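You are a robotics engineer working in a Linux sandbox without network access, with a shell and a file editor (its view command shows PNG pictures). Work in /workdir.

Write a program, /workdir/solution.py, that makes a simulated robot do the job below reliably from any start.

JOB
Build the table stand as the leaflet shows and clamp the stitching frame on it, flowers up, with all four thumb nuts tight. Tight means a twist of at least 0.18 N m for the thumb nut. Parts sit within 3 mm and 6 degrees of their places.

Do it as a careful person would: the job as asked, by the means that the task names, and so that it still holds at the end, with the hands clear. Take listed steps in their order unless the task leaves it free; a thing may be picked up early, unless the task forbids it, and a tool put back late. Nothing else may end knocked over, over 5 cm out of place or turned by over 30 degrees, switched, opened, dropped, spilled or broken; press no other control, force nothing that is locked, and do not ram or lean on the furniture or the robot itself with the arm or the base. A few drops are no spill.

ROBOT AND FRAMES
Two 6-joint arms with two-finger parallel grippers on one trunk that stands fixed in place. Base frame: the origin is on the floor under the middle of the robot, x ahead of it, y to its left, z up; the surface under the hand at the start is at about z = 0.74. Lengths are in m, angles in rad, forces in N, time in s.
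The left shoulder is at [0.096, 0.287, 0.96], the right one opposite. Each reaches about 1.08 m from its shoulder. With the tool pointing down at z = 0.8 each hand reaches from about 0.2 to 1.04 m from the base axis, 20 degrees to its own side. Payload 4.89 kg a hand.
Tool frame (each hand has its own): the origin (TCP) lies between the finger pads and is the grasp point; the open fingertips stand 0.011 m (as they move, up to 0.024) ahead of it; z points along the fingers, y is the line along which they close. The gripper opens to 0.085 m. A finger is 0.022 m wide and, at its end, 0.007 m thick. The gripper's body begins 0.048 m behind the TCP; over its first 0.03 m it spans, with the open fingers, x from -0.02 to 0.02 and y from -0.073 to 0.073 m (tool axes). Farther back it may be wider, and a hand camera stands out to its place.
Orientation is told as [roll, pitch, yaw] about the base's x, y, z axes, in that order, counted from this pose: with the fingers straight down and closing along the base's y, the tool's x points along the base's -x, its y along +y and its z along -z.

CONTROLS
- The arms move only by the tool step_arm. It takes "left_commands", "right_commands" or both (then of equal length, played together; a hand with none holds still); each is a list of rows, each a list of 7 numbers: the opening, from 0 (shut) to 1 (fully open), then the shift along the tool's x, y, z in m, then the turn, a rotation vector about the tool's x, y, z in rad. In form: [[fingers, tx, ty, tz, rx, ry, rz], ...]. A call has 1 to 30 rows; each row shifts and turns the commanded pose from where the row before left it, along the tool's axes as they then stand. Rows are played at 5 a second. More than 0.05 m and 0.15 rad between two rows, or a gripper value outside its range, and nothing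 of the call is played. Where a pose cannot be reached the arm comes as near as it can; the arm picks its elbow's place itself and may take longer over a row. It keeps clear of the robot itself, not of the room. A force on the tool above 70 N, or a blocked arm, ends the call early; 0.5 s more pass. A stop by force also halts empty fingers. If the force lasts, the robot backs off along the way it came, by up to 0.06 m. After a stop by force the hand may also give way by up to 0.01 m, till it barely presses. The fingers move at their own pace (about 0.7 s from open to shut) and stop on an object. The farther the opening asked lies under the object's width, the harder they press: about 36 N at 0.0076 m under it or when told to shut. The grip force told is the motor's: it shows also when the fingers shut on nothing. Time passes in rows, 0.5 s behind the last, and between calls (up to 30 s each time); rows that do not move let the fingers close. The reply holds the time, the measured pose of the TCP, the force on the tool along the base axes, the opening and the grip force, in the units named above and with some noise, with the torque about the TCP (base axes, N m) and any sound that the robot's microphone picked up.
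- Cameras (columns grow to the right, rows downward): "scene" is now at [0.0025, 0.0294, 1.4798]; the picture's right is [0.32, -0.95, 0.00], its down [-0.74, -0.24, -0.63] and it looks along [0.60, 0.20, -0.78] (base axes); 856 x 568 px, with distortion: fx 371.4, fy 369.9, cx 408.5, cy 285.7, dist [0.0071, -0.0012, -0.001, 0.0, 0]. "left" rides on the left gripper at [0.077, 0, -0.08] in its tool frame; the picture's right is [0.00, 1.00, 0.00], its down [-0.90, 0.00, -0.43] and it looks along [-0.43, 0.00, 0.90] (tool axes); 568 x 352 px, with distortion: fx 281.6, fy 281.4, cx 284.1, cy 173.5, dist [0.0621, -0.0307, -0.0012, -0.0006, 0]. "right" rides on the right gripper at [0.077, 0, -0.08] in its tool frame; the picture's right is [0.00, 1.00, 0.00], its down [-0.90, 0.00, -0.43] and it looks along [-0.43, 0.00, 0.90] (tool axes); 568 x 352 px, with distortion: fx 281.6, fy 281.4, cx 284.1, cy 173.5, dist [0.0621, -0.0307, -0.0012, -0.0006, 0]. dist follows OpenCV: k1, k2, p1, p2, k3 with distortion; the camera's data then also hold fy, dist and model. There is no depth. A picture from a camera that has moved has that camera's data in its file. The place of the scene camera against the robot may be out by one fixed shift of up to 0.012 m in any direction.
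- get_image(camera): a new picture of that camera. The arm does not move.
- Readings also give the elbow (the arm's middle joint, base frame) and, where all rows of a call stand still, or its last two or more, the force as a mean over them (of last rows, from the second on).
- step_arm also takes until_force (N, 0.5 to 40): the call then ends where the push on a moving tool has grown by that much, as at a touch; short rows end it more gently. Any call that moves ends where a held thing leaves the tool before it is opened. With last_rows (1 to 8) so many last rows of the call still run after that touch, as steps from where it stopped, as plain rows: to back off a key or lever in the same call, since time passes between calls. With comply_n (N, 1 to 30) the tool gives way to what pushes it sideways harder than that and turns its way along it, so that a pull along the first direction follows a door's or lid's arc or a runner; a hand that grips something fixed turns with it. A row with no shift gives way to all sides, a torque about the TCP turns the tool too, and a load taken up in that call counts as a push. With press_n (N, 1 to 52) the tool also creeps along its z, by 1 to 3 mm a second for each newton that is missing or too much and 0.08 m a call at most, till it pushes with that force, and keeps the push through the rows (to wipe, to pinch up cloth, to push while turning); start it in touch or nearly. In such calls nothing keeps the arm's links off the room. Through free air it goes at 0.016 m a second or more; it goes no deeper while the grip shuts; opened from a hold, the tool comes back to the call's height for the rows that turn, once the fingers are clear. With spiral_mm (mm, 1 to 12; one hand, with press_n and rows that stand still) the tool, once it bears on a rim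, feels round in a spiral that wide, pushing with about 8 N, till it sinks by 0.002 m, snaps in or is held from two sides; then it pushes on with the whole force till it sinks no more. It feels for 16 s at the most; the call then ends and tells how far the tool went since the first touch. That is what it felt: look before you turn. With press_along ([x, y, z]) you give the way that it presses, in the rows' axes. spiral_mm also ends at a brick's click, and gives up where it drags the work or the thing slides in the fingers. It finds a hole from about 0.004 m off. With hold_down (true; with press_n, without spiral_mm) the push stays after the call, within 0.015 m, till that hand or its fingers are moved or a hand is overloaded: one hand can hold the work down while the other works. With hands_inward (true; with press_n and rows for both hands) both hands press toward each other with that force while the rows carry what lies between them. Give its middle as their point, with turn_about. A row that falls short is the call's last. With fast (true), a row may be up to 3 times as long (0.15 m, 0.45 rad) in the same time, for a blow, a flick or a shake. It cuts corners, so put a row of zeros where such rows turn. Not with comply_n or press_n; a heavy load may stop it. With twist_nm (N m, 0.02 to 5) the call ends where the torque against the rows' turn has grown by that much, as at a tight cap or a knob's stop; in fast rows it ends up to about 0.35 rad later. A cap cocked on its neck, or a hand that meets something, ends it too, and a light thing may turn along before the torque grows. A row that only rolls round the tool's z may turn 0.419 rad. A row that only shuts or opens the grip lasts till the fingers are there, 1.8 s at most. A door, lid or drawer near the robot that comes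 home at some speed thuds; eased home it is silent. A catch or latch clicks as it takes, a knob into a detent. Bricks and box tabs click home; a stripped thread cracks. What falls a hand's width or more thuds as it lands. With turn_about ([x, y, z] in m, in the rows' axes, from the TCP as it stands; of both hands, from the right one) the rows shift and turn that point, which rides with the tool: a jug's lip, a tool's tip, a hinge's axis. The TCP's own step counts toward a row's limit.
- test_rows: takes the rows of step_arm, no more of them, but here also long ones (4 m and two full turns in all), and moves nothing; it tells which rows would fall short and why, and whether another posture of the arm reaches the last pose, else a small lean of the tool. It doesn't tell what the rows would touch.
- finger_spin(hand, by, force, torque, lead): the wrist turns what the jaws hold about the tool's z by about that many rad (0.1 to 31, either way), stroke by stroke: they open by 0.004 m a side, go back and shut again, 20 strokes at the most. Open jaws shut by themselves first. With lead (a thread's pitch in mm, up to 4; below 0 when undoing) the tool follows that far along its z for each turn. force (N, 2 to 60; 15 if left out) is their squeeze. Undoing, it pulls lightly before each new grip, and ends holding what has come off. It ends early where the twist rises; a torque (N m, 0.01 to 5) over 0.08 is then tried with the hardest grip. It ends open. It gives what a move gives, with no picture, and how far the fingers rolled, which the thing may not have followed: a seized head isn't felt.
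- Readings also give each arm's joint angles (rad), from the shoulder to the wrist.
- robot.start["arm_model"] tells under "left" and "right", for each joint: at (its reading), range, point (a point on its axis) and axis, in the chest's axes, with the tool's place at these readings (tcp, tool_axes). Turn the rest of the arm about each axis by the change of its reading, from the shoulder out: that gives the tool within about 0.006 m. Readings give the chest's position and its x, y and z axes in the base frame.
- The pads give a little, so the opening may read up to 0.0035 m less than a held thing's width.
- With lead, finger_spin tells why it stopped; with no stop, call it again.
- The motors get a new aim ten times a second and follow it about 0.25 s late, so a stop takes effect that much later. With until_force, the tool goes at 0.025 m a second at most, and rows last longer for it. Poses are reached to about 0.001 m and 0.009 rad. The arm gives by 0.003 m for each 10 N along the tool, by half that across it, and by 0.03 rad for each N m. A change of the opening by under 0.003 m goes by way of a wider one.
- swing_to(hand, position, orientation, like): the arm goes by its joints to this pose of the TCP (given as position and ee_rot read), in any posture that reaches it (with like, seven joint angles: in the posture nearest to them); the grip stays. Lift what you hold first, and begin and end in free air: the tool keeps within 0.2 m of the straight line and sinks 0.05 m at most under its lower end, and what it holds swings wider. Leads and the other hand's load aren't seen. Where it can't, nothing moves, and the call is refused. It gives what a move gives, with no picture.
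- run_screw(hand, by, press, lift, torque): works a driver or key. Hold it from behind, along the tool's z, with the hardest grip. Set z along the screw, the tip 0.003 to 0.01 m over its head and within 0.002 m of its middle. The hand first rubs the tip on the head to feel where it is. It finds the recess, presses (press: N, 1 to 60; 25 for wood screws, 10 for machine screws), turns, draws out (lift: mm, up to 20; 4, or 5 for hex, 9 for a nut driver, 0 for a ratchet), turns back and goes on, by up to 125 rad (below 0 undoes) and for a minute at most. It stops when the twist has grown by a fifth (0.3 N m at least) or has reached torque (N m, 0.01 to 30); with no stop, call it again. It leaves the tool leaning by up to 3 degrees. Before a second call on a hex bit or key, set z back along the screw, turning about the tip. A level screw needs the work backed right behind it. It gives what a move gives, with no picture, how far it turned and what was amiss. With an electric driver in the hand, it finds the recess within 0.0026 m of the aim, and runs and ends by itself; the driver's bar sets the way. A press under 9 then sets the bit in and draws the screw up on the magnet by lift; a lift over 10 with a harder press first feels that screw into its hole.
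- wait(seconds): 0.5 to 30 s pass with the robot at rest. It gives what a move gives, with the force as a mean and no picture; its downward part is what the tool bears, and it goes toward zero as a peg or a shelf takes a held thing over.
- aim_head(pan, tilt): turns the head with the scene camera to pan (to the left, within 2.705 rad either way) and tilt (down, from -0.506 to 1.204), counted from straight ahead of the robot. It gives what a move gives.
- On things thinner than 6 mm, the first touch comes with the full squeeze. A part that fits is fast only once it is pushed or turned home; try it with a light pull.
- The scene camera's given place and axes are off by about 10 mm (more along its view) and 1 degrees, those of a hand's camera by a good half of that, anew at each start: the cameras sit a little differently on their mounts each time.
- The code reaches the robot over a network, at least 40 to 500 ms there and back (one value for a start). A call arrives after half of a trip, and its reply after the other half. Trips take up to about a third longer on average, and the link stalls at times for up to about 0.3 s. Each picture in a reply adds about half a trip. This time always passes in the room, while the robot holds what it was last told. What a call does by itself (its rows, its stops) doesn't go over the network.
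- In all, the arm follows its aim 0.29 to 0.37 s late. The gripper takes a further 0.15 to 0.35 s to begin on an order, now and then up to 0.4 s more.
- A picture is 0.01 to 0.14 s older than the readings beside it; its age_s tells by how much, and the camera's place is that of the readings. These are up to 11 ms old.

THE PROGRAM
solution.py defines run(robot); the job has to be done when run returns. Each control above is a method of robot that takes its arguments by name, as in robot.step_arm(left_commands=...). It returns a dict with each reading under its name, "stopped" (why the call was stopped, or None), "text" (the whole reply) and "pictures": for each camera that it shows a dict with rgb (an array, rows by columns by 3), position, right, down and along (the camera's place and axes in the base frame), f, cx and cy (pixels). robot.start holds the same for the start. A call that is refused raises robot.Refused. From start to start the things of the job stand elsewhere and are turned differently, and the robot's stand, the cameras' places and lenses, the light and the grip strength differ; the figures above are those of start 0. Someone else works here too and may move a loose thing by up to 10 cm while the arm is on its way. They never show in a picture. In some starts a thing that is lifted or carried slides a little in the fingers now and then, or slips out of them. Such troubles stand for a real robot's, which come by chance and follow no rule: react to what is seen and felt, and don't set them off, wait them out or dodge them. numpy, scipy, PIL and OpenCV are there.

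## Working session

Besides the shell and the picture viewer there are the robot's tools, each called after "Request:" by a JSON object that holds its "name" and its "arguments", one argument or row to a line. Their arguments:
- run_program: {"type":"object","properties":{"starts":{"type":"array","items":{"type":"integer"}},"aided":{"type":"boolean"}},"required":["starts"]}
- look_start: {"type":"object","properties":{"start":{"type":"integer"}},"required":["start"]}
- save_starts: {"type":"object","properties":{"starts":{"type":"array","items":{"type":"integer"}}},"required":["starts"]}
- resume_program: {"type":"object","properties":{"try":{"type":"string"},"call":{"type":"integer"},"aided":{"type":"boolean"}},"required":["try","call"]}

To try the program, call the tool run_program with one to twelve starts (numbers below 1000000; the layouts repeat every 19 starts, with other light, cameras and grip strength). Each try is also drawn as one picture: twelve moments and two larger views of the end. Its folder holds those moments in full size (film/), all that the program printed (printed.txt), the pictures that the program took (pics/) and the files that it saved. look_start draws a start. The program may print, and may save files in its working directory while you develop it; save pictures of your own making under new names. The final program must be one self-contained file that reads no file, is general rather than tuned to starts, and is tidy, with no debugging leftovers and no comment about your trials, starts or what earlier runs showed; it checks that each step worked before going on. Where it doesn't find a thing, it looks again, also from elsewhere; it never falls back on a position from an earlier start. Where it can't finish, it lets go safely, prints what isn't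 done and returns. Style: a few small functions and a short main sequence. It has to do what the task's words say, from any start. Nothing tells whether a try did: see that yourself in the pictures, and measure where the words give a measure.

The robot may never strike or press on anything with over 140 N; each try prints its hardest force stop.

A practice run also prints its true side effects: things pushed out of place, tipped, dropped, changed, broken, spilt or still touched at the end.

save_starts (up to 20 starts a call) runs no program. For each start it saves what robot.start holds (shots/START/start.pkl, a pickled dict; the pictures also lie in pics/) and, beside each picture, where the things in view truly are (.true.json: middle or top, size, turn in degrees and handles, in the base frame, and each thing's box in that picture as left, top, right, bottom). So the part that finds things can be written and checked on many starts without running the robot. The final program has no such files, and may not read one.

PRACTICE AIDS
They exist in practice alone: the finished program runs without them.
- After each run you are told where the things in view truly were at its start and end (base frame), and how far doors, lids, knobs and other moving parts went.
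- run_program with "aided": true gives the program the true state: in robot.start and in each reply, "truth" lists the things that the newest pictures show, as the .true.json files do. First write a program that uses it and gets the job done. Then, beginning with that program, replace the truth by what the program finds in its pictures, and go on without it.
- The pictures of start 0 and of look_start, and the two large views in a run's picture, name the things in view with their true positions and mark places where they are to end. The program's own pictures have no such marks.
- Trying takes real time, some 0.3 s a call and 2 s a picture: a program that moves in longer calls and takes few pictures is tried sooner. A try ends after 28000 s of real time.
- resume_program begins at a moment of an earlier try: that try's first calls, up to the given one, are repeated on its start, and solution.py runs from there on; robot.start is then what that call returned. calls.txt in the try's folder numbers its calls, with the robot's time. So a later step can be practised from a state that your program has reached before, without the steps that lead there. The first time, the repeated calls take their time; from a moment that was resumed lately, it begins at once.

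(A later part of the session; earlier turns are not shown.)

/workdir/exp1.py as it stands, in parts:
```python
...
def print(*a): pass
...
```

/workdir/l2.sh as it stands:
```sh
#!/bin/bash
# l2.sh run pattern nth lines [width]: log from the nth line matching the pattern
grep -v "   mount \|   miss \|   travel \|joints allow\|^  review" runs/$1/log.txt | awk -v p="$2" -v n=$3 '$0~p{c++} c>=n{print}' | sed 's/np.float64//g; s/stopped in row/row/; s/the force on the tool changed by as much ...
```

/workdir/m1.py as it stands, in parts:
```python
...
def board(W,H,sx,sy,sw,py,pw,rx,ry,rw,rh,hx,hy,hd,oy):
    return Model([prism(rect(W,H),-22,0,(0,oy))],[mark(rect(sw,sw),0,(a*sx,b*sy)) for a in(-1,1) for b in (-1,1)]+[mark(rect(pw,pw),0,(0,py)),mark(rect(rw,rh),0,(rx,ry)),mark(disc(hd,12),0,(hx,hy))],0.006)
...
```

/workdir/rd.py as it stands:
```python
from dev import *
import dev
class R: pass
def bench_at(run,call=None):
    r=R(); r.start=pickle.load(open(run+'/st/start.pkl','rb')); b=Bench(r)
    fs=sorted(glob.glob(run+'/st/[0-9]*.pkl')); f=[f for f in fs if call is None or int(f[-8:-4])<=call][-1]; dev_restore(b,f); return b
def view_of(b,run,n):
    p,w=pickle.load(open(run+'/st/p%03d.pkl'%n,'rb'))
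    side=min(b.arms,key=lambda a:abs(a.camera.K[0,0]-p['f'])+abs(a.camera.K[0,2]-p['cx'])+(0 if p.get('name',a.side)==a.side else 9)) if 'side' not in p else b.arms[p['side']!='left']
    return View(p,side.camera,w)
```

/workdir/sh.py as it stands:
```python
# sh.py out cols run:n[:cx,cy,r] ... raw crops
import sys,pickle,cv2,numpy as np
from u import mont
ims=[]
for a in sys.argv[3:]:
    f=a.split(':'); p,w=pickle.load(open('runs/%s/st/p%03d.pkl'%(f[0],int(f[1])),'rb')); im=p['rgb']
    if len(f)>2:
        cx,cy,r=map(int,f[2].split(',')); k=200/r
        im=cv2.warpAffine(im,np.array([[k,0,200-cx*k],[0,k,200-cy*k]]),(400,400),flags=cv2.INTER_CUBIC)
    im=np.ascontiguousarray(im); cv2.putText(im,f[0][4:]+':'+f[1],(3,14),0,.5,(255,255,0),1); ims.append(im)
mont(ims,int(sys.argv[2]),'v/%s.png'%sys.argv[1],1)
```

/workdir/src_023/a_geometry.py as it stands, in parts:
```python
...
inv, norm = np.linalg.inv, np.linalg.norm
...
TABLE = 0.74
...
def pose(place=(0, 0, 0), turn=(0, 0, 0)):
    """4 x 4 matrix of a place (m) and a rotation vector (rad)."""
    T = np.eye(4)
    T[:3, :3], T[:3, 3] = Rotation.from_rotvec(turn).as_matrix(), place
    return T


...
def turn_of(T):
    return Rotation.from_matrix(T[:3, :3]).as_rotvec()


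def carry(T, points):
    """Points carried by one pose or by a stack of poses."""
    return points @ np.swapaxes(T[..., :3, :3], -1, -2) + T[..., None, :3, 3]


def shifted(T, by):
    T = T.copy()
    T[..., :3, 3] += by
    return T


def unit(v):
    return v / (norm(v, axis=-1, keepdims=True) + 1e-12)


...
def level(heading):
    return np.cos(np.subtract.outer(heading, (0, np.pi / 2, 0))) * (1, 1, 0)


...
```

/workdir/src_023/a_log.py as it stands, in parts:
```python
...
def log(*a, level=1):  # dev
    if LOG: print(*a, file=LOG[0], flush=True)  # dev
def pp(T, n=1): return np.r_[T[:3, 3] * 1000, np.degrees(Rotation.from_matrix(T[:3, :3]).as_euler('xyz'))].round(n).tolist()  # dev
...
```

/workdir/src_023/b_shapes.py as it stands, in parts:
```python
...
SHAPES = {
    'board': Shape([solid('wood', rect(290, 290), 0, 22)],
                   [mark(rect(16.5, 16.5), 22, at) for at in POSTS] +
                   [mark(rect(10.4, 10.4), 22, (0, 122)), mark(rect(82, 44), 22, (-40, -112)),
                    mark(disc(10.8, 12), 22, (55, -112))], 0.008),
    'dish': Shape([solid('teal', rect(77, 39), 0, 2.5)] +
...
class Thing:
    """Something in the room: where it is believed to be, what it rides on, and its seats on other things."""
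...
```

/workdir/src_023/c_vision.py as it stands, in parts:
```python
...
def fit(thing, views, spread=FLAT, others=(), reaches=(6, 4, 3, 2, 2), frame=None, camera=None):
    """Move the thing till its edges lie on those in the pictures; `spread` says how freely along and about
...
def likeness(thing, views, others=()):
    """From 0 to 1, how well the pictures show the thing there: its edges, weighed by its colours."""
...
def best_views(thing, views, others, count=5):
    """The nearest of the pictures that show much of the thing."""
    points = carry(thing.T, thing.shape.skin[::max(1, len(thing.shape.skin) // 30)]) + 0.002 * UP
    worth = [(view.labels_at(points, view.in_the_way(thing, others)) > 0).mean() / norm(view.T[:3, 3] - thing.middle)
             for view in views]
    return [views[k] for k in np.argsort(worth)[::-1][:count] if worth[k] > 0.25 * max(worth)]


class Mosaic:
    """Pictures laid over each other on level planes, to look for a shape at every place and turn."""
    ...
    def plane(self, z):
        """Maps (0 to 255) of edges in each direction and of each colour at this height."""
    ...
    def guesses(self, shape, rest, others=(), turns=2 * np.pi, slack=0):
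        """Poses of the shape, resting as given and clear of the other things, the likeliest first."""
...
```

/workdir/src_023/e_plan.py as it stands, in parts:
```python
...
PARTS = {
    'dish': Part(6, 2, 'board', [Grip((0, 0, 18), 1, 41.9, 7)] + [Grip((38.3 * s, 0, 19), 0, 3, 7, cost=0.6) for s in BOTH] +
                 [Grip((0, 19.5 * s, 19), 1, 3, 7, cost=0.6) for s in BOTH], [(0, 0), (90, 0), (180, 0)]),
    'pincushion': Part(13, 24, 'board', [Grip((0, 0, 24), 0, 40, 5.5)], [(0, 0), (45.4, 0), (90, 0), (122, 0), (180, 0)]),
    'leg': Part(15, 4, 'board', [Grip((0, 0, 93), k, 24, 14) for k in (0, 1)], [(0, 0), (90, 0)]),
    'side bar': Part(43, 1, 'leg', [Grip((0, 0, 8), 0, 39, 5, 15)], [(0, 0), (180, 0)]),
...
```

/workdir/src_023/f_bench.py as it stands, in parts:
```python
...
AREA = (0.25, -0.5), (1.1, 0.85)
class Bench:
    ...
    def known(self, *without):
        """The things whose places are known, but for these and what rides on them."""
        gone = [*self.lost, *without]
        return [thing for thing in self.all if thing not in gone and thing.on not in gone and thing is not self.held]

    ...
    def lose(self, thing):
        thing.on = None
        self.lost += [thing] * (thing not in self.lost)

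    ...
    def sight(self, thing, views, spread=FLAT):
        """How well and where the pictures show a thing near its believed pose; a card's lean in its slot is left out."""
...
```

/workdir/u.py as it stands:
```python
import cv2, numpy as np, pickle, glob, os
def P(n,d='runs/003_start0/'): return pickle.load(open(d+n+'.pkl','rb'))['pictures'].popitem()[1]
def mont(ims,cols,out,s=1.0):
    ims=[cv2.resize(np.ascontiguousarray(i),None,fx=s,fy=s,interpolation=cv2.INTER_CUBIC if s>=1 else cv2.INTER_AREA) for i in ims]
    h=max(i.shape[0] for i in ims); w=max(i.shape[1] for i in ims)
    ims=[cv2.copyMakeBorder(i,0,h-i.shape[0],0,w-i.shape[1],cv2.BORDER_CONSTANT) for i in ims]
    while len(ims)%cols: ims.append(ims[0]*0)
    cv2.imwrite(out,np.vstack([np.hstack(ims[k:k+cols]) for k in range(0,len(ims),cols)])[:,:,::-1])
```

View /workdir/v/out.png

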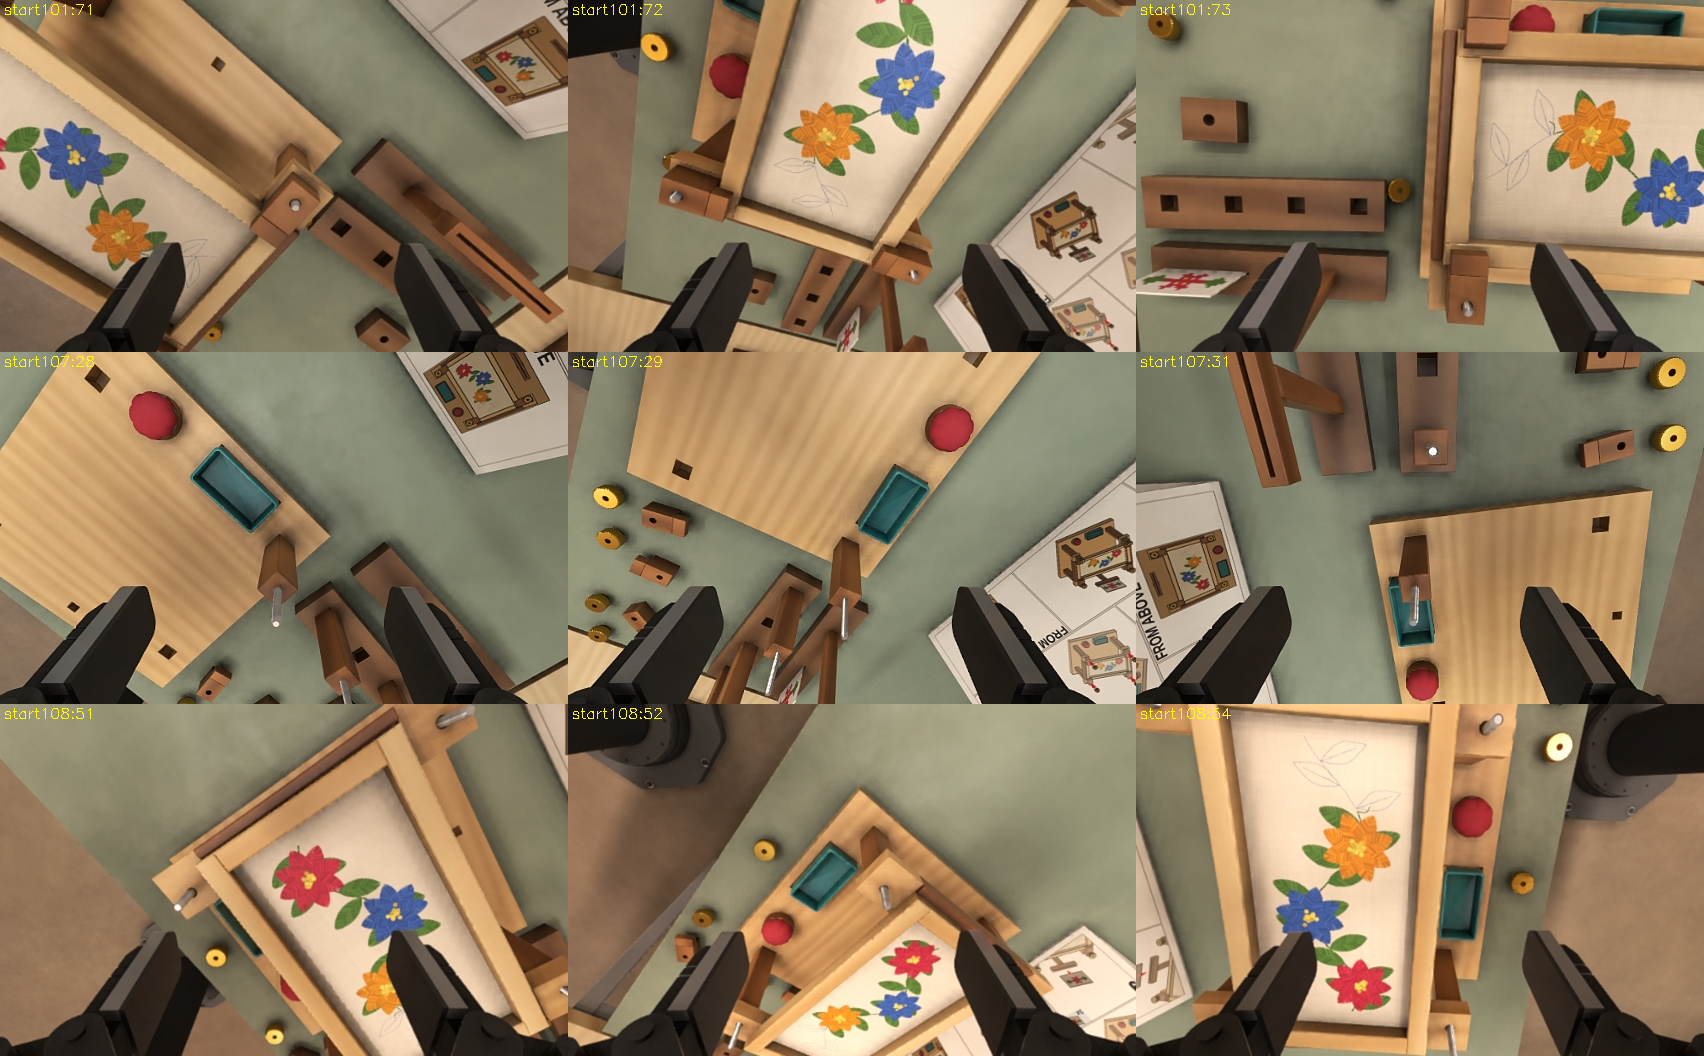

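```bash
cd /workdir; ./l2.sh 023_start101 'DROP thumb' 1 8 200; echo; ./l2.sh 023_start107 'DROP leg' 1 48 170; echo; grep -v "   mount \|   miss \|   travel " runs/023_start108/log.txt | awk '/DROP frame/{c++} c>=1' | sed 's/np.float64//g; s/\.0,/,/g' | grep -v "  pic" | head -30 | cut -c1-170
```

```text
DROP thumb nut [636.7, 65.7, 953.9, -180, -0.3, 179]
   TEXT step_arm ['heard: thud']
SETBACK dev drop
<p71 c298><p72 c300><p73 c302><p74 c304>  search thumb nut 11 [(0.55, [631, 36, 739, 0, 0, -12])]
thumb nut [115, 97, 148, 0, 0, 0] True 0.3 left [419.4, 16.4, 739, 0, 0, 5.8] [-0, 0, 29, -180, 0, -135] 0.043 
<p75 c306>  seen 0.69 [-0, 0.2, 0, 0, 0, 0]
  gripped 25.9 of 25.5 [-1.2  0.2 -0.4] 746.8 41.3
<p76 c311>  stand 0.78 259 [0.08, -0.05, 0, 0, 0, 0.21]

DROP leg [765.9, 145.3, 926.3, 179.7, -0.1, -175.2]
SETBACK dev drop
<p28 c82><p29 c84><p30 c86><p31 c88>  recall leg leg rack 0.27 [3.5, -5.2, 0.8, 1.7, -3.6, -18.5]
  search leg 11 []
<p32 c91><p33 c93><p34 c95><p35 c97><p36 c99><p37 c101><p38 c104><p39 c106><p40 c108><p41 c110><p42 c112><p43 c114>  recall leg leg rack 0.24 [2.6, 3.7, 2.7, 5.9, 1.3, -2
  search leg 11 []
leg [-115, -97, 7, 0, 0, 0] True 0.0 left [749.3, 38.9, 744.6, 0, 0, -90.7] [0, 0, 103.1, 180, 0, 90] 0.042 
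<p44 c116>  seen 0.79 [0.8, 0.1, 0, 0, 0, -0.4]
  gripped 24.0 of 24.0 [-0.9 -0.3  0.7] 280.4 23.4
<p45 c121>  stand 0.52 251 [3.53, -0.34, 0, 0, 0, 1.13]
  in hand 0.5 [0.4, -0.3, -0, 0.1, 0, -0] of 0.5
  tip 0.41 60 [-4.14 -0.2  -0.09]
  seat 0.54 191 [0.02, -0.15, 0, 0, 0, 0.04]
   stopped row 3 (left hand): UF p [ 0.7 -7.8  2.9] [769.5, 150.2, 912.9, -179.4, 0.3, -174] 0.0265
    slide 54.3 [  0.7   6.6 -18.4] True 292.1
<p46 c126>  stand 0.76 285 [3.77, -0.17, 0, 0, 0, 0.4]
  in hand 0.18 [0.3, -0.2, -0, 0.1, 0, -0] of 0.18
  seat 0.81 247 [0.19, -0.21, 0, 0, 0, 0.04]
   stopped row 3 (left hand): UF p [ 0.9 -3.5  0. ] [767.1, 158.2, 959.2, -179.1, 0.2, -173.6] 0.0243
    slide 43.5 [ 0.4  1.3 -8.9] True 298.1
<p47 c131>  stand 0.77 292 [0.08, 0.02, 0, 0, 0, -0.02]
  in hand 0.17 [-5.1, -0.1, -0, 0.1, 0, -0] of 0.17
  seat 0.84 265 [0.09, -0.13, 0, 0, 0, 0.03]
   stopped row 2 (left hand): UF p [ 0.1 -0.2  0.5] [766.7, 158.9, 998.2, -180, -0.1, -173.6] 0.0243
    slide 36.1 [0.1 0.4 0.7] True 304.0
<p48 c136>  stand 0.75 291 [-0.06, -0.08, 0, 0, 0, 0.06]
  in hand 0.26 [-6.3, -0, 0, 0, 0, -0] of 0.26
  seat 0.84 267 [0.09, -0.13, 0, 0, 0, 0.03]
   stopped row 21 (left hand): UF  [-0.3  0.4 -0.3] [767.5, 159.3, 998.3, -179.9, -0.3, -173.6] 0.0243
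    slide 0.3 [-0.6  0.5  0.1] True 313.5
    peck 0 [0.42, -0.25, 15.03, -0.24, 0.09, 0] F [-1.3 -0.2  9.4] M [-0.01  0.07  0.08] 317.7
    peck 1 [-0.78, 0.75, 15.03, -0.13, 0.1, 0] F [-0.7  1.2  8.9] M [-0.04  0.06 -0.02] 320.9
    peck 2 [-1.48, -1.05, 14.63, 0.16, -0.39, 0] F [-0.3  0.6  8.7] M [ 0.05  0.06 -0.06] 324.1
    peck 3 [0.42, 0.55, 15.13, 0.03, -0.28, 0] F [-0.4  0.1  8.2] M [ 0.05  0.08 -0.02] 327.3
    peck 4 [-3.68, -0.55, 14.73, 0.04, -0.4, 0] F [-0.8  0.2  9.1] M [ 0.05  0.08 -0.04] 330.5
    peck 5 [2.42, -0.15, 15.03, 0.03, -0.28, 0] F [0.  0.6 8.6] M [0.   0.12 0.01] 333.8
<p49 c156>  stand 0.78 291 [0.14, 0.08, 0, 0, 0, -0.03]
  in hand 0.29 [0.6, -0.1, 0, 0.1, -1.4, -0] of 0.28 0.29
  seat 0.84 266 [0.09, -0.16, 0, 0, 0, 0.03]
   stopped row 21 (left hand): UF  [-0.5 -0.4  0.6] [766.8, 159.1, 998.3, 179.9, -0.2, -173.9] 0.0243
    slide -0.1 [-0.1 -1.2  1.4] True 362.4
    peck 0 [0.35, -0.32, 15.22, 0.11, 0.01, 0.2] F [-0.5  0.7 10.1] M [0.03 0.08 0.06] 366.6
    peck 1 [-0.65, 0.28, 15.22, 0, -0, 0.21] F [-1.1  0.4 11.3] M [ 0.08  0.08 -0.01] 369.8
    peck 2 [0.85, -1.62, 15.22, 0.11, 0.01, 0.2] F [-1.6 -0.1  9.9] M [0.02 0.14 0.01] 373.1
    peck 3 [2.45, 0.68, 15.32, -0.11, -0.01, 0.21] F [-0.9  0.3 11.6] M [-0.12  0.1  -0.03] 376.3
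    peck 4 [-2.95, -1.12, 15.12, 0.01, -0.11, 0.21] F [-1.3  0.2 10.5] M [0.02 0.03 0.05] 379.7
    peck 5 [4.15, -0.42, 15.32, 0.11, 0.01, 0.2] F [-0.5 -0.3 10.7] M [0.09 0.12 0.04] 382.9
<p50 c176>  stand 0.77 292 [-0.29, -0.28, 0, 0, 0, -0.03]

DROP frame [621.7, 257.3, 961.1, 179.9, 0, 88.8]
SETBACK dev drop
  review board 0.46 [-0.4, -0.3, 0, 0, 0, 0.0]
  review leg rack 0.32 [-11.6, -4, 0, 0, 0, -2.3]
  review toe clamp 0.69 [0.5, 0.4, 0, 0, 0, 0.6]
  review toe clamp 0.18 [-4.8, -2.8, 0, 0, 0, 14.2]
  review toe clamp 0.7 [-0.3, -0.6, 0, 0, 0, -0.4]
  review thumb nut 0.71 [-0.1, 0.6, 0, 0, 0, 0.7]
  review thumb nut 0.18 [-8.2, 6.1, 0, 0, 0, 0.6]
  review thumb nut 0.65 [-0.2, 0.5, 0, 0, 0, 5.4]
  search leg rack 11 []
  search frame 11 []
  search toe clamp 11 [(0.53, [553, 39, 773, -31, 90, 0.0])]
  search thumb nut 11 []
  review board 0.46 [-0, -0, 0, 0, 0, -0.0]
  review post rack 0.87 [-0.2, 0.2, 0, 0, 0, 0.2]
  review holder 0.83 [-0, 0.1, 0, 0, 0, -0.1]
  review toe clamp 0.76 [-0.5, -0.1, 0, 0, 0, -0.5]
  review toe clamp 0.78 [0.1, 0.2, 0, 0, 0, 0.4]
  review toe clamp 0.1 [0, -0.1, 0.5, -1.1, 0, 0.0]
  review toe clamp 0.7 [0.2, 0.6, 0, 0, 0, -0.1]
  review thumb nut 0.75 [-0.1, 0.2, 0, 0, 0, -3.5]
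  review thumb nut 0.62 [0, -0, 0, 0, 0, -4.8]
  review thumb nut 0.65 [0.1, -0.1, 0, 0, 0, -6.3]
  review chart post 0.82 [0.2, 0, 0, 0, 0, -0.2]
  review card 0.77 [0.2, -1.3, 0, 0, 0, -0.2]
  search leg rack 2 [(0.89, [758, -95, 739, 0, 0, 92.0])]
  search frame 11 []
  search toe clamp 2 [(0.62, [684, 42, 739, 0, 0, -90.0])]
  search thumb nut 11 [(0.56, [619, 32, 739, 0, 0, -11.0])]
```

```bash
cd /workdir; for s in 100 102 105 106 107; do echo == $s; grep -v "   mount \|   miss \|   travel \|^  review" runs/023_start$s/log.txt | sed 's/np.float64//g; s/\.0,/,/g' | awk '/^      pic/{printf "<p%s>",$2; next}{print}' | grep -E "====|SETBACK|DROP|search|recall|^(<p[0-9]+>)*(leg|side|chart)" | tail -22 | cut -c1-190 | head -12; done
```

```text
== 100
  search leaflet 2 [(0.48, [953, 245, 740, 0, 0, -88.0])]
  search leg rack 2 [(0.82, [650, -82, 740, 0, 0, -89.0])]
  search post rack 2 [(0.83, [730, -107, 740, 0, 0, -88.0])]
  search frame 2 [(0.76, [483, 534, 740, 0, 0, -95.0])]
  search side bar 3 [(0.83, [619, 514, 740, 0, 0, -8.0]), (0.81, [845, 533, 740, 0, 0, -73.0])]
  search dish 2 [(0.82, [573, -56, 740, 0, 0, -86.0])]
  search pincushion 2 [(0.91, [418, -114, 740, 0, 0, 3.0])]
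  search holder 2 [(0.86, [565, -159, 740, 0, 0, 90.0]), (0.47, [1043, -309, 740, 0, 0, 89.0])]
  search toe clamp 5 [(0.81, [475, 29, 740, 0, 0, -58.0]), (0.81, [387, 89, 740, 0, 0, -23.0]), (0.8, [801, -33, 740, 0, 0, -146.0]), (0.77, [517, -222, 740, 0, 0, -110.0])]
  search thumb nut 5 [(0.79, [427, -54, 740, 0, 0, 6.0]), (0.76, [389, -184, 740, 0, 0, -6.0]), (0.72, [499, -114, 740, 0, 0, -2.0]), (0.63, [437, -192, 740, 0, 0, 17.0])]
==== call 42 cpu 27 real 159
==== call 56 cpu 29 real 206
== 102
  search side bar 11 [(0.51, [607, 385, 781, 180, 0, 180.0])]
SETBACK no side bar can be taken
<p73><p74><p75><p76>  recall side bar board 0.12 [-3, 3.8, -4, -3.2, 1.4, -0.7]
  search side bar 11 []
<p77><p78><p79><p80><p81><p82><p83><p84><p85><p86><p87><p88>  recall side bar board 0.13 [-2.8, 3.7, -3.9, -3.2, 0.7, -0.6]
  search side bar 11 [(0.52, [607, 384, 781, 180, 0, -180.0])]
SETBACK no side bar can be taken
<p89><p90><p91><p92>  recall side bar board 0.13 [-1.4, 3.8, -2.9, -3.2, -4.9, -0.2]
  search side bar 11 []
<p93><p94><p95><p96><p97><p98><p99><p100><p101><p102><p103><p104>  recall side bar board 0.13 [0.9, 4.5, -2.8, -2.9, -11.9, 0.1]
  search side bar 11 [(0.52, [607, 382, 781, 180, 0, -180.0])]
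SETBACK no side bar can be taken
== 105
  search chart post 11 []
SETBACK no chart post can be taken
<p126><p127><p128><p129>  recall chart post post rack 0.0 [0, 0, 0, 0, 0, 0.0]
  search chart post 11 []
<p130><p131><p132><p133><p134><p135><p136><p137><p138><p139><p140><p141>  recall chart post post rack 0.11 [-0.8, -0.5, 13.5, 4.9, 7, 2.0]
  search chart post 11 []
SETBACK no chart post can be taken
<p142><p143><p144><p145>  recall chart post post rack 0.0 [0, 0, 0, 0, 0, -0.0]
  search chart post 11 []
<p146><p147><p148><p149><p150><p151><p152><p153><p154><p155><p156><p157>  recall chart post post rack 0.11 [-0.4, -0.1, 13.5, 4.8, 5.1, 2.3]
  search chart post 11 []
SETBACK no chart post can be taken
== 106
side bar [120, 0, 112, 0, 0, 0.0] True 0.28 left [570.2, 545.6, 739.1, 0, 0, -1.5] [-15, 0, 25.8, 180, 0, 90.0] 0.057 
DROP side bar [703.8, 216.3, 981.5, -179.9, 0.2, 89.4]
SETBACK dev drop
<p45><p46><p47><p48>  search leaflet 11 [(0.27, [832, 117, 739, 0, 0, 91.0])]
  search side bar 11 []
  search thumb nut 11 []
<p49><p50><p51><p52><p53><p54><p55><p56><p57><p58><p59><p60>  search side bar 11 []
  search thumb nut 2 [(0.75, [505, -232, 739, 0, 0, 13.0])]
side bar [120, 0, 112, 0, 0, 0.0] True 0.28 left [730, 564.5, 739.1, 0, 0, -95.9] [-15, 0, 25.8, 180, 0, 90.0] 0.057 
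==== call 238 cpu 83 real 644
SETBACK no side bar can be taken
<p64><p65><p66><p67>  search side bar 11 [(0.52, [759, 201, 759, 180, 0, 3.0])]
== 107
<p52><p53><p54><p55>  recall leg leg rack 0.34 [-1.4, -2.9, 17, 0.9, -0.8, -8.1]
  search leg 11 []
<p56><p57><p58><p59><p60><p61><p62><p63><p64><p65><p66><p67>  recall leg leg rack 0.21 [4.9, -0.2, 5.5, 0.9, 0.3, -10.9]
  search leg 11 []
leg [-115, -97, 7, 0, 0, 0.0] True 0.0 left [749.3, 38.2, 744.6, 0, 0, -91.1] [0, 0, 103.1, 180, 0, 90.0] 0.042 
SETBACK the leg is not where it was
<p72><p73><p74><p75>  recall leg leg rack 0.21 [-0.2, 2.3, 15.1, 2.5, -0.3, 0.4]
  recall leg leg rack 0.24 [-1.3, 4.9, 0.8, 3.6, -0.8, -6.9]
  recall leg board 0.77 [0.1, -0.7, 0.7, -0.3, 0.1, 1.5]
  search leg 2 [(0.69, [751, 38, 773, 90, 0, 89.0])]
==== call 284 cpu 99 real 818
leg [115, -97, 7, 0, 0, 0.0] True 0.22 left [746.1, -94.9, 744.6, 0, 0, -91.9] [0, -0, 103.1, 180, 0, 0.0] 0.042 
```

```bash
cd /workdir; export OMP_NUM_THREADS=1 OPENBLAS_NUM_THREADS=1; cat > t26.py <<'E'
from rd import *
import heapq
CASES={'102':('023_start102','side bar',57,72,(607,419,769)),'105':('023_start105','chart post',110,125,(836,204,766)),'106':('023_start106','side bar',45,60,(756,199,760)),'108':('023_start108','frame',51,66,(685,216,873))}
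def call_of(run,n):
    for l in open('runs/%s/log.txt'%run):
        if l.startswith('      pic %d '%n): return int(l.split()[-1])
def case(key):
    run,kind,a,z,truth=CASES[key]; b=bench_at('runs/'+run,call_of(run,a)); views=[view_of(b,'runs/'+run,n) for n in range(a,z+1)]
    parts=[t for t in b.known() if t.kind==kind and t.on is not b.board]
    part=min(parts,key=lambda t:b.sight(t,best_views(t,views,b.known(t),3))[0]); b.lose(part)
    return b,part,views,np.array(truth)/1000
def rest2(kind,rest,z,tilt):
    T = tilt@pose(turn=Rotation.from_euler('xy', rest, degrees=True).as_rotvec())
    corners = carry(T, SHAPES[kind].corners)
    return shifted(T, (*-(T[:3, :3] @ SHAPES[kind].middle)[:2], z - corners[:, 2].min()))
if __name__=='__main__':
  for key in sys.argv[1:]:
    b,part,views,truth=case(key); kind=part.kind; t0=time.time()
    m=Mosaic(views,truth[:2]-.2,truth[:2]+.3); others=b.known()
    tilts=[np.eye(4)]+[pose(turn=level(k*np.pi/4)*a) for a in (.14,.33,.6) for k in range(8)]
    ways=PARTS[kind].rests+[(0,90),(0,-90)]*(kind=='side bar')
    m.is_borne=lambda *a:True
    out=[]
    for way,tilt,h in itertools.product(ways,tilts,(0,.125) if kind=='frame' else (0,)):
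        r=rest2(kind,way,b.board.T[2,3]+h,tilt)
        g=m.guesses(part.shape,r,others)
        T=next(g,None)
        if T is None: continue
        th=Thing(kind,T); vs=best_views(th,views,others,3)
        l0=likeness(th,vs,others); t1=time.time()
        fit(th,vs,(.02,.02,.01,.15,.15,.3),others,(8,6,4,3,2,2)); l1=likeness(th,vs,others)
        out.append((round(l1,2),round(l0,2),way,np.degrees(turn_of(tilt)).round()[:2],(th.middle-truth)*1000,pp(th.T,0),round(time.time()-t1,2)))
    print(key,time.time()-t0,len(out))
    for o in sorted(out,key=lambda o:-o[0])[:12]: print(*o)
    print('far:',[o[0] for o in sorted(out,key=lambda o:-o[0]) if norm(o[4])>30][:5], 'l0 order',[(o[1],o[0]) for o in sorted(out,key=lambda o:-o[1])[:8]])
E
python t26.py 102 105 > v/a.txt & python t26.py 106 108 > v/b.txt; wait; cat v/a.txt v/b.txt
```

```text
102 43.48100781440735 100
0.81 0.47 (0, 0) [8. 0.] [ 0.13 -0.78 -0.83] [607.0, 417.0, 759.0, 10.0, 1.0, 180.0] 0.1
0.81 0.33 (0, 0) [6. 6.] [-0.   -0.72 -0.78] [607.0, 417.0, 759.0, 9.0, 1.0, 180.0] 0.11
0.81 0.34 (0, 0) [19.  0.] [ 0.13 -0.78 -0.81] [607.0, 417.0, 759.0, 10.0, 1.0, 180.0] 0.11
0.81 0.32 (0, 0) [13. 13.] [ 0.25 -0.74 -0.99] [607.0, 417.0, 758.0, 10.0, 1.0, 180.0] 0.1
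0.81 0.34 (0, 0) [ 13. -13.] [ 0.12 -0.8  -0.79] [607.0, 417.0, 759.0, 9.0, 1.0, 180.0] 0.12
0.79 0.4 (0, 0) [ 6. -6.] [ 0.38 -0.62 -1.24] [607.0, 417.0, 758.0, 9.0, 1.0, 180.0] 0.11
0.69 0.61 (180, 0) [-8.  0.] [-0.18 -0.73 -6.26] [607.0, 420.0, 772.0, 171.0, 2.0, -1.0] 0.09
0.69 0.45 (180, 0) [-13. -13.] [-0.48 -0.92 -5.41] [607.0, 420.0, 773.0, 171.0, 4.0, -1.0] 0.07
0.68 0.35 (0, 90) [-19.   0.] [-193.24  154.07   17.54] [404.0, 573.0, 788.0, 127.0, 77.0, 128.0] 0.06
0.66 0.45 (180, 0) [8. 0.] [-0.02 -0.93 -5.51] [607.0, 420.0, 773.0, -171.0, -1.0, 179.0] 0.08
0.64 0.41 (180, 0) [13. 13.] [-0.11 -1.5  -3.69] [607.0, 419.0, 775.0, -171.0, 0.0, 180.0] 0.08
0.6 0.31 (180, 0) [ 13. -13.] [-0.5   0.32  2.27] [606.0, 422.0, 781.0, -166.0, 2.0, 179.0] 0.09
far: [0.68, 0.58, 0.54, 0.54, 0.53] l0 order [(0.61, 0.69), (0.47, 0.81), (0.45, 0.66), (0.45, 0.69), (0.42, 0.51), (0.42, 0.58), (0.41, 0.64), (0.4, 0.79)]
105 10.91510796546936 25
0.81 0.35 (90, 0) [ 13. -13.] [ 0.49  1.14 -0.68] [761.0, 207.0, 785.0, 104.0, -0.0, 88.0] 0.1
0.8 0.51 (90, 0) [8. 0.] [ 0.48  1.13 -0.67] [760.0, 207.0, 785.0, 104.0, 0.0, 88.0] 0.08
0.8 0.36 (90, 0) [6. 6.] [ 0.48  1.13 -0.68] [760.0, 207.0, 785.0, 104.0, 0.0, 88.0] 0.08
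0.8 0.38 (90, 0) [ 6. -6.] [ 0.47  1.13 -0.67] [760.0, 207.0, 785.0, 104.0, -0.0, 88.0] 0.09
0.8 0.33 (90, 0) [19.  0.] [ 0.48  1.13 -0.67] [760.0, 207.0, 785.0, 104.0, 0.0, 88.0] 0.09
0.8 0.29 (90, 0) [13. 13.] [ 0.48  1.1  -0.68] [760.0, 207.0, 785.0, 104.0, 0.0, 88.0] 0.1
0.47 0.36 (90, 0) [-19.   0.] [-6.94  1.27  1.27] [905.0, 203.0, 748.0, 76.0, -0.0, -91.0] 0.1
0.47 0.27 (90, 0) [-24.  24.] [-7.    1.51  1.37] [905.0, 204.0, 748.0, 76.0, 1.0, -92.0] 0.12
0.35 0.29 (90, 0) [ 0. 34.] [2.78 0.65 4.49] [761.0, 202.0, 779.0, 97.0, 21.0, 94.0] 0.11
0.34 0.31 (90, 0) [34.  0.] [14.35 -0.97 25.15] [784.0, 202.0, 834.0, 123.0, -3.0, 89.0] 0.11
0.34 0.26 (90, 0) [ -0. -34.] [-1.17  0.92  1.51] [756.0, 202.0, 770.0, 92.0, -32.0, 91.0] 0.1
0.32 0.22 (90, 0) [-24. -24.] [81.87 41.86  1.44] [908.0, 171.0, 747.0, 71.0, -37.0, -176.0] 0.2
far: [0.32, 0.31, 0.3, 0.3, 0.29] l0 order [(0.51, 0.8), (0.38, 0.8), (0.36, 0.8), (0.36, 0.47), (0.35, 0.81), (0.33, 0.8), (0.31, 0.34), (0.31, 0.25)]
106 46.74914836883545 100
0.84 0.43 (0, 0) [ -0. -34.] [ 0.54  1.43 -0.51] [763.0, 201.0, 752.0, 0.0, -42.0, 3.0] 0.11
0.84 0.44 (0, -90) [ 0. 34.] [ 0.54  1.43 -0.5 ] [763.0, 201.0, 752.0, 0.0, -42.0, 3.0] 0.12
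0.66 0.45 (180, 0) [ 0. 19.] [  4.92   1.82 -10.35] [758.0, 201.0, 759.0, 180.0, 15.0, -177.0] 0.08
0.66 0.29 (180, 0) [ 0. 34.] [ 4.23  1.73 -1.74] [753.0, 200.0, 764.0, -179.0, 51.0, -176.0] 0.1
0.66 0.46 (0, 90) [ 0. 34.] [ 4.23  1.73 -1.66] [753.0, 200.0, 764.0, -179.0, 51.0, -176.0] 0.09
0.65 0.29 (180, 0) [ -0. -34.] [ 4.27  1.74 -1.8 ] [753.0, 200.0, 764.0, 179.0, -51.0, 4.0] 0.09
0.65 0.42 (0, -90) [ -0. -34.] [ 4.26  1.75 -1.72] [753.0, 200.0, 764.0, 180.0, -51.0, 4.0] 0.08
0.63 0.3 (0, 90) [0. 8.] [0.18 1.44 2.59] [747.0, 200.0, 766.0, -179.0, 72.0, -176.0] 0.1
0.63 0.56 (0, 90) [ 0. 19.] [-0.01  1.64  3.12] [747.0, 200.0, 766.0, -178.0, 71.0, -175.0] 0.1
0.62 0.42 (180, 0) [6. 6.] [ 3.83  1.76 -7.66] [758.0, 201.0, 762.0, -180.0, -12.0, 3.0] 0.08
0.61 0.36 (0, 90) [-6.  6.] [0.21 1.15 2.92] [747.0, 200.0, 766.0, -177.0, 72.0, -174.0] 0.1
0.59 0.36 (0, 0) [6. 6.] [ 3.74  1.76 -6.5 ] [762.0, 201.0, 744.0, 0.0, -13.0, 3.0] 0.11
far: [0.43, 0.42, 0.39, 0.39, 0.39] l0 order [(0.56, 0.63), (0.48, 0.59), (0.46, 0.66), (0.45, 0.66), (0.44, 0.84), (0.43, 0.84), (0.42, 0.62), (0.42, 0.65)]
108 35.90456295013428 50
0.79 0.65 (0, 0) [0. 0.] [ 0.41  1.09 -0.82] [685.0, 217.0, 865.0, -1.0, 0.0, -91.0] 0.15
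0.79 0.17 (0, 0) [0. 8.] [ 0.35  1.14 -0.85] [685.0, 217.0, 865.0, -1.0, 0.0, -91.0] 0.14
0.63 0.32 (0, 0) [8. 0.] [ 0.42  1.09 -0.82] [685.0, 217.0, 865.0, 1.0, -0.0, 89.0] 0.22
0.62 0.13 (0, 0) [-0. -8.] [ 0.3   1.19 -0.85] [685.0, 217.0, 865.0, 1.0, -0.0, 89.0] 0.15
0.58 0.35 (0, 0) [-8.  0.] [ 0.52  9.01 -0.8 ] [685.0, 225.0, 865.0, -1.0, 0.0, -91.0] 0.14
0.52 0.22 (0, 0) [-6.  6.] [-0.7   2.57  4.47] [684.0, 219.0, 870.0, -4.0, 2.0, -91.0] 0.15
0.44 0.21 (0, 0) [ 6. -6.] [-0.46  2.21  2.75] [684.0, 218.0, 869.0, 3.0, -1.0, 89.0] 0.16
0.4 0.1 (0, 0) [19.  0.] [-0.38  1.74 21.23] [687.0, 218.0, 887.0, 16.0, -1.0, -91.0] 0.14
0.3 0.13 (0, 0) [-6. -6.] [-0.07  2.18 11.8 ] [685.0, 219.0, 878.0, 0.0, -5.0, 89.0] 0.13
0.29 0.2 (0, 0) [-19.   0.] [-0.5  -3.57 18.11] [683.0, 213.0, 884.0, -14.0, 3.0, -90.0] 0.12
0.28 0.21 (0, 0) [24. 24.] [ 12.16  14.63 -43.73] [699.0, 234.0, 823.0, 22.0, 24.0, -84.0] 0.14
0.26 0.19 (0, 0) [13. 13.] [ 20.09  19.41 -74.26] [707.0, 237.0, 792.0, 20.0, 13.0, -87.0] 0.1
far: [0.28, 0.26, 0.26, 0.25, 0.23] l0 order [(0.65, 0.79), (0.35, 0.58), (0.32, 0.63), (0.22, 0.52), (0.21, 0.44), (0.21, 0.28), (0.2, 0.29), (0.2, 0.22)]
```

```bash
cd /workdir; export OMP_NUM_THREADS=1 OPENBLAS_NUM_THREADS=1; python sh.py out 2 023_start102:12:150,250,130 023_start102:13:150,130,130 023_start102:1 023_start102:2
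```

```text
(no output)
```

View /workdir/v/out.png

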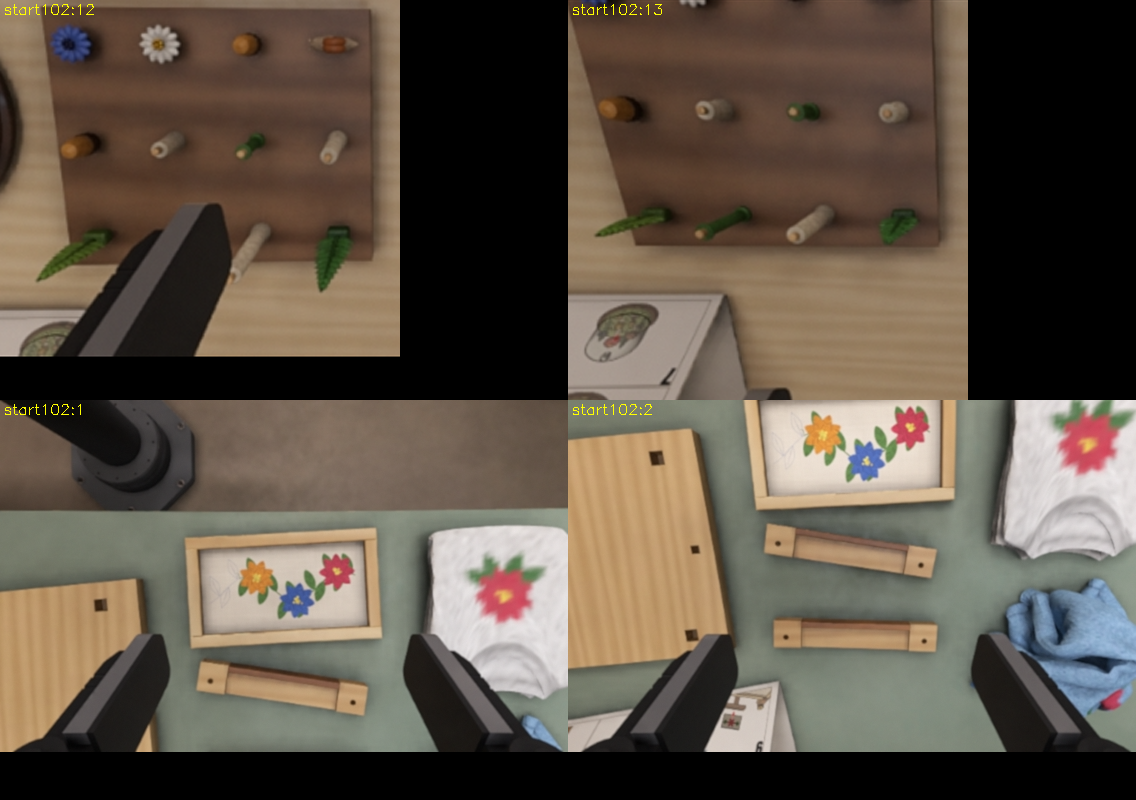

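```bash
cd /workdir; export OMP_NUM_THREADS=1 OPENBLAS_NUM_THREADS=1; cat > t27.py <<'E'
from rd import *
run='runs/023_start102'; b=bench_at(run,60)
def ray(n,uv):
    v=view_of(b,run,n); p=v.picture; x=cv2.undistortPoints(np.float32([[uv]]),v.camera.K,np.array(p['dist'],float))[0,0]; return v.T[:3,3],unit(v.T[:3,:3]@np.r_[x,1])
def tri(*a):
    A=sum(np.eye(3)-np.outer(d,d) for o,d in a); B=sum((np.eye(3)-np.outer(d,d))@o for o,d in a); return np.linalg.solve(A,B)*1000
c=lambda x,y,cx,cy:(cx+(x-200)*.65,cy+(y-200)*.65)
for p,q in (((37,281),(595-568,236)),((322,291),(888-568,243)),((234,277),(793-568,238)),((372,260),(938-568,245))):
    print(tri(ray(12,c(*p,150,250)),ray(13,c(*q,150,130))))
m=Mosaic([view_of(b,run,n) for n in range(1,21)],*AREA); t=(m.plane(TABLE)['table']>80).sum(0); print(m.low[1]+np.argmax(t>50)*m.CELL, t[:200:4])
E
python t27.py
```

```text
[ 771.06 -550.87  828.03]
[ 770.34 -339.34  846.6 ]
[ 772.98 -411.41  824.77]
[ 798.73 -311.    760.33]
-0.21999999999999997 [  5   8   5   0   0   0   0   0   0   0   0   0   0   0   0   0   0   0   0   0   0   0   0   0   0   0   0   0   0   0   0   3   2   5   5 391 398 383 389 374 338 310 326 338 347 351 319 323 299
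 303]
```

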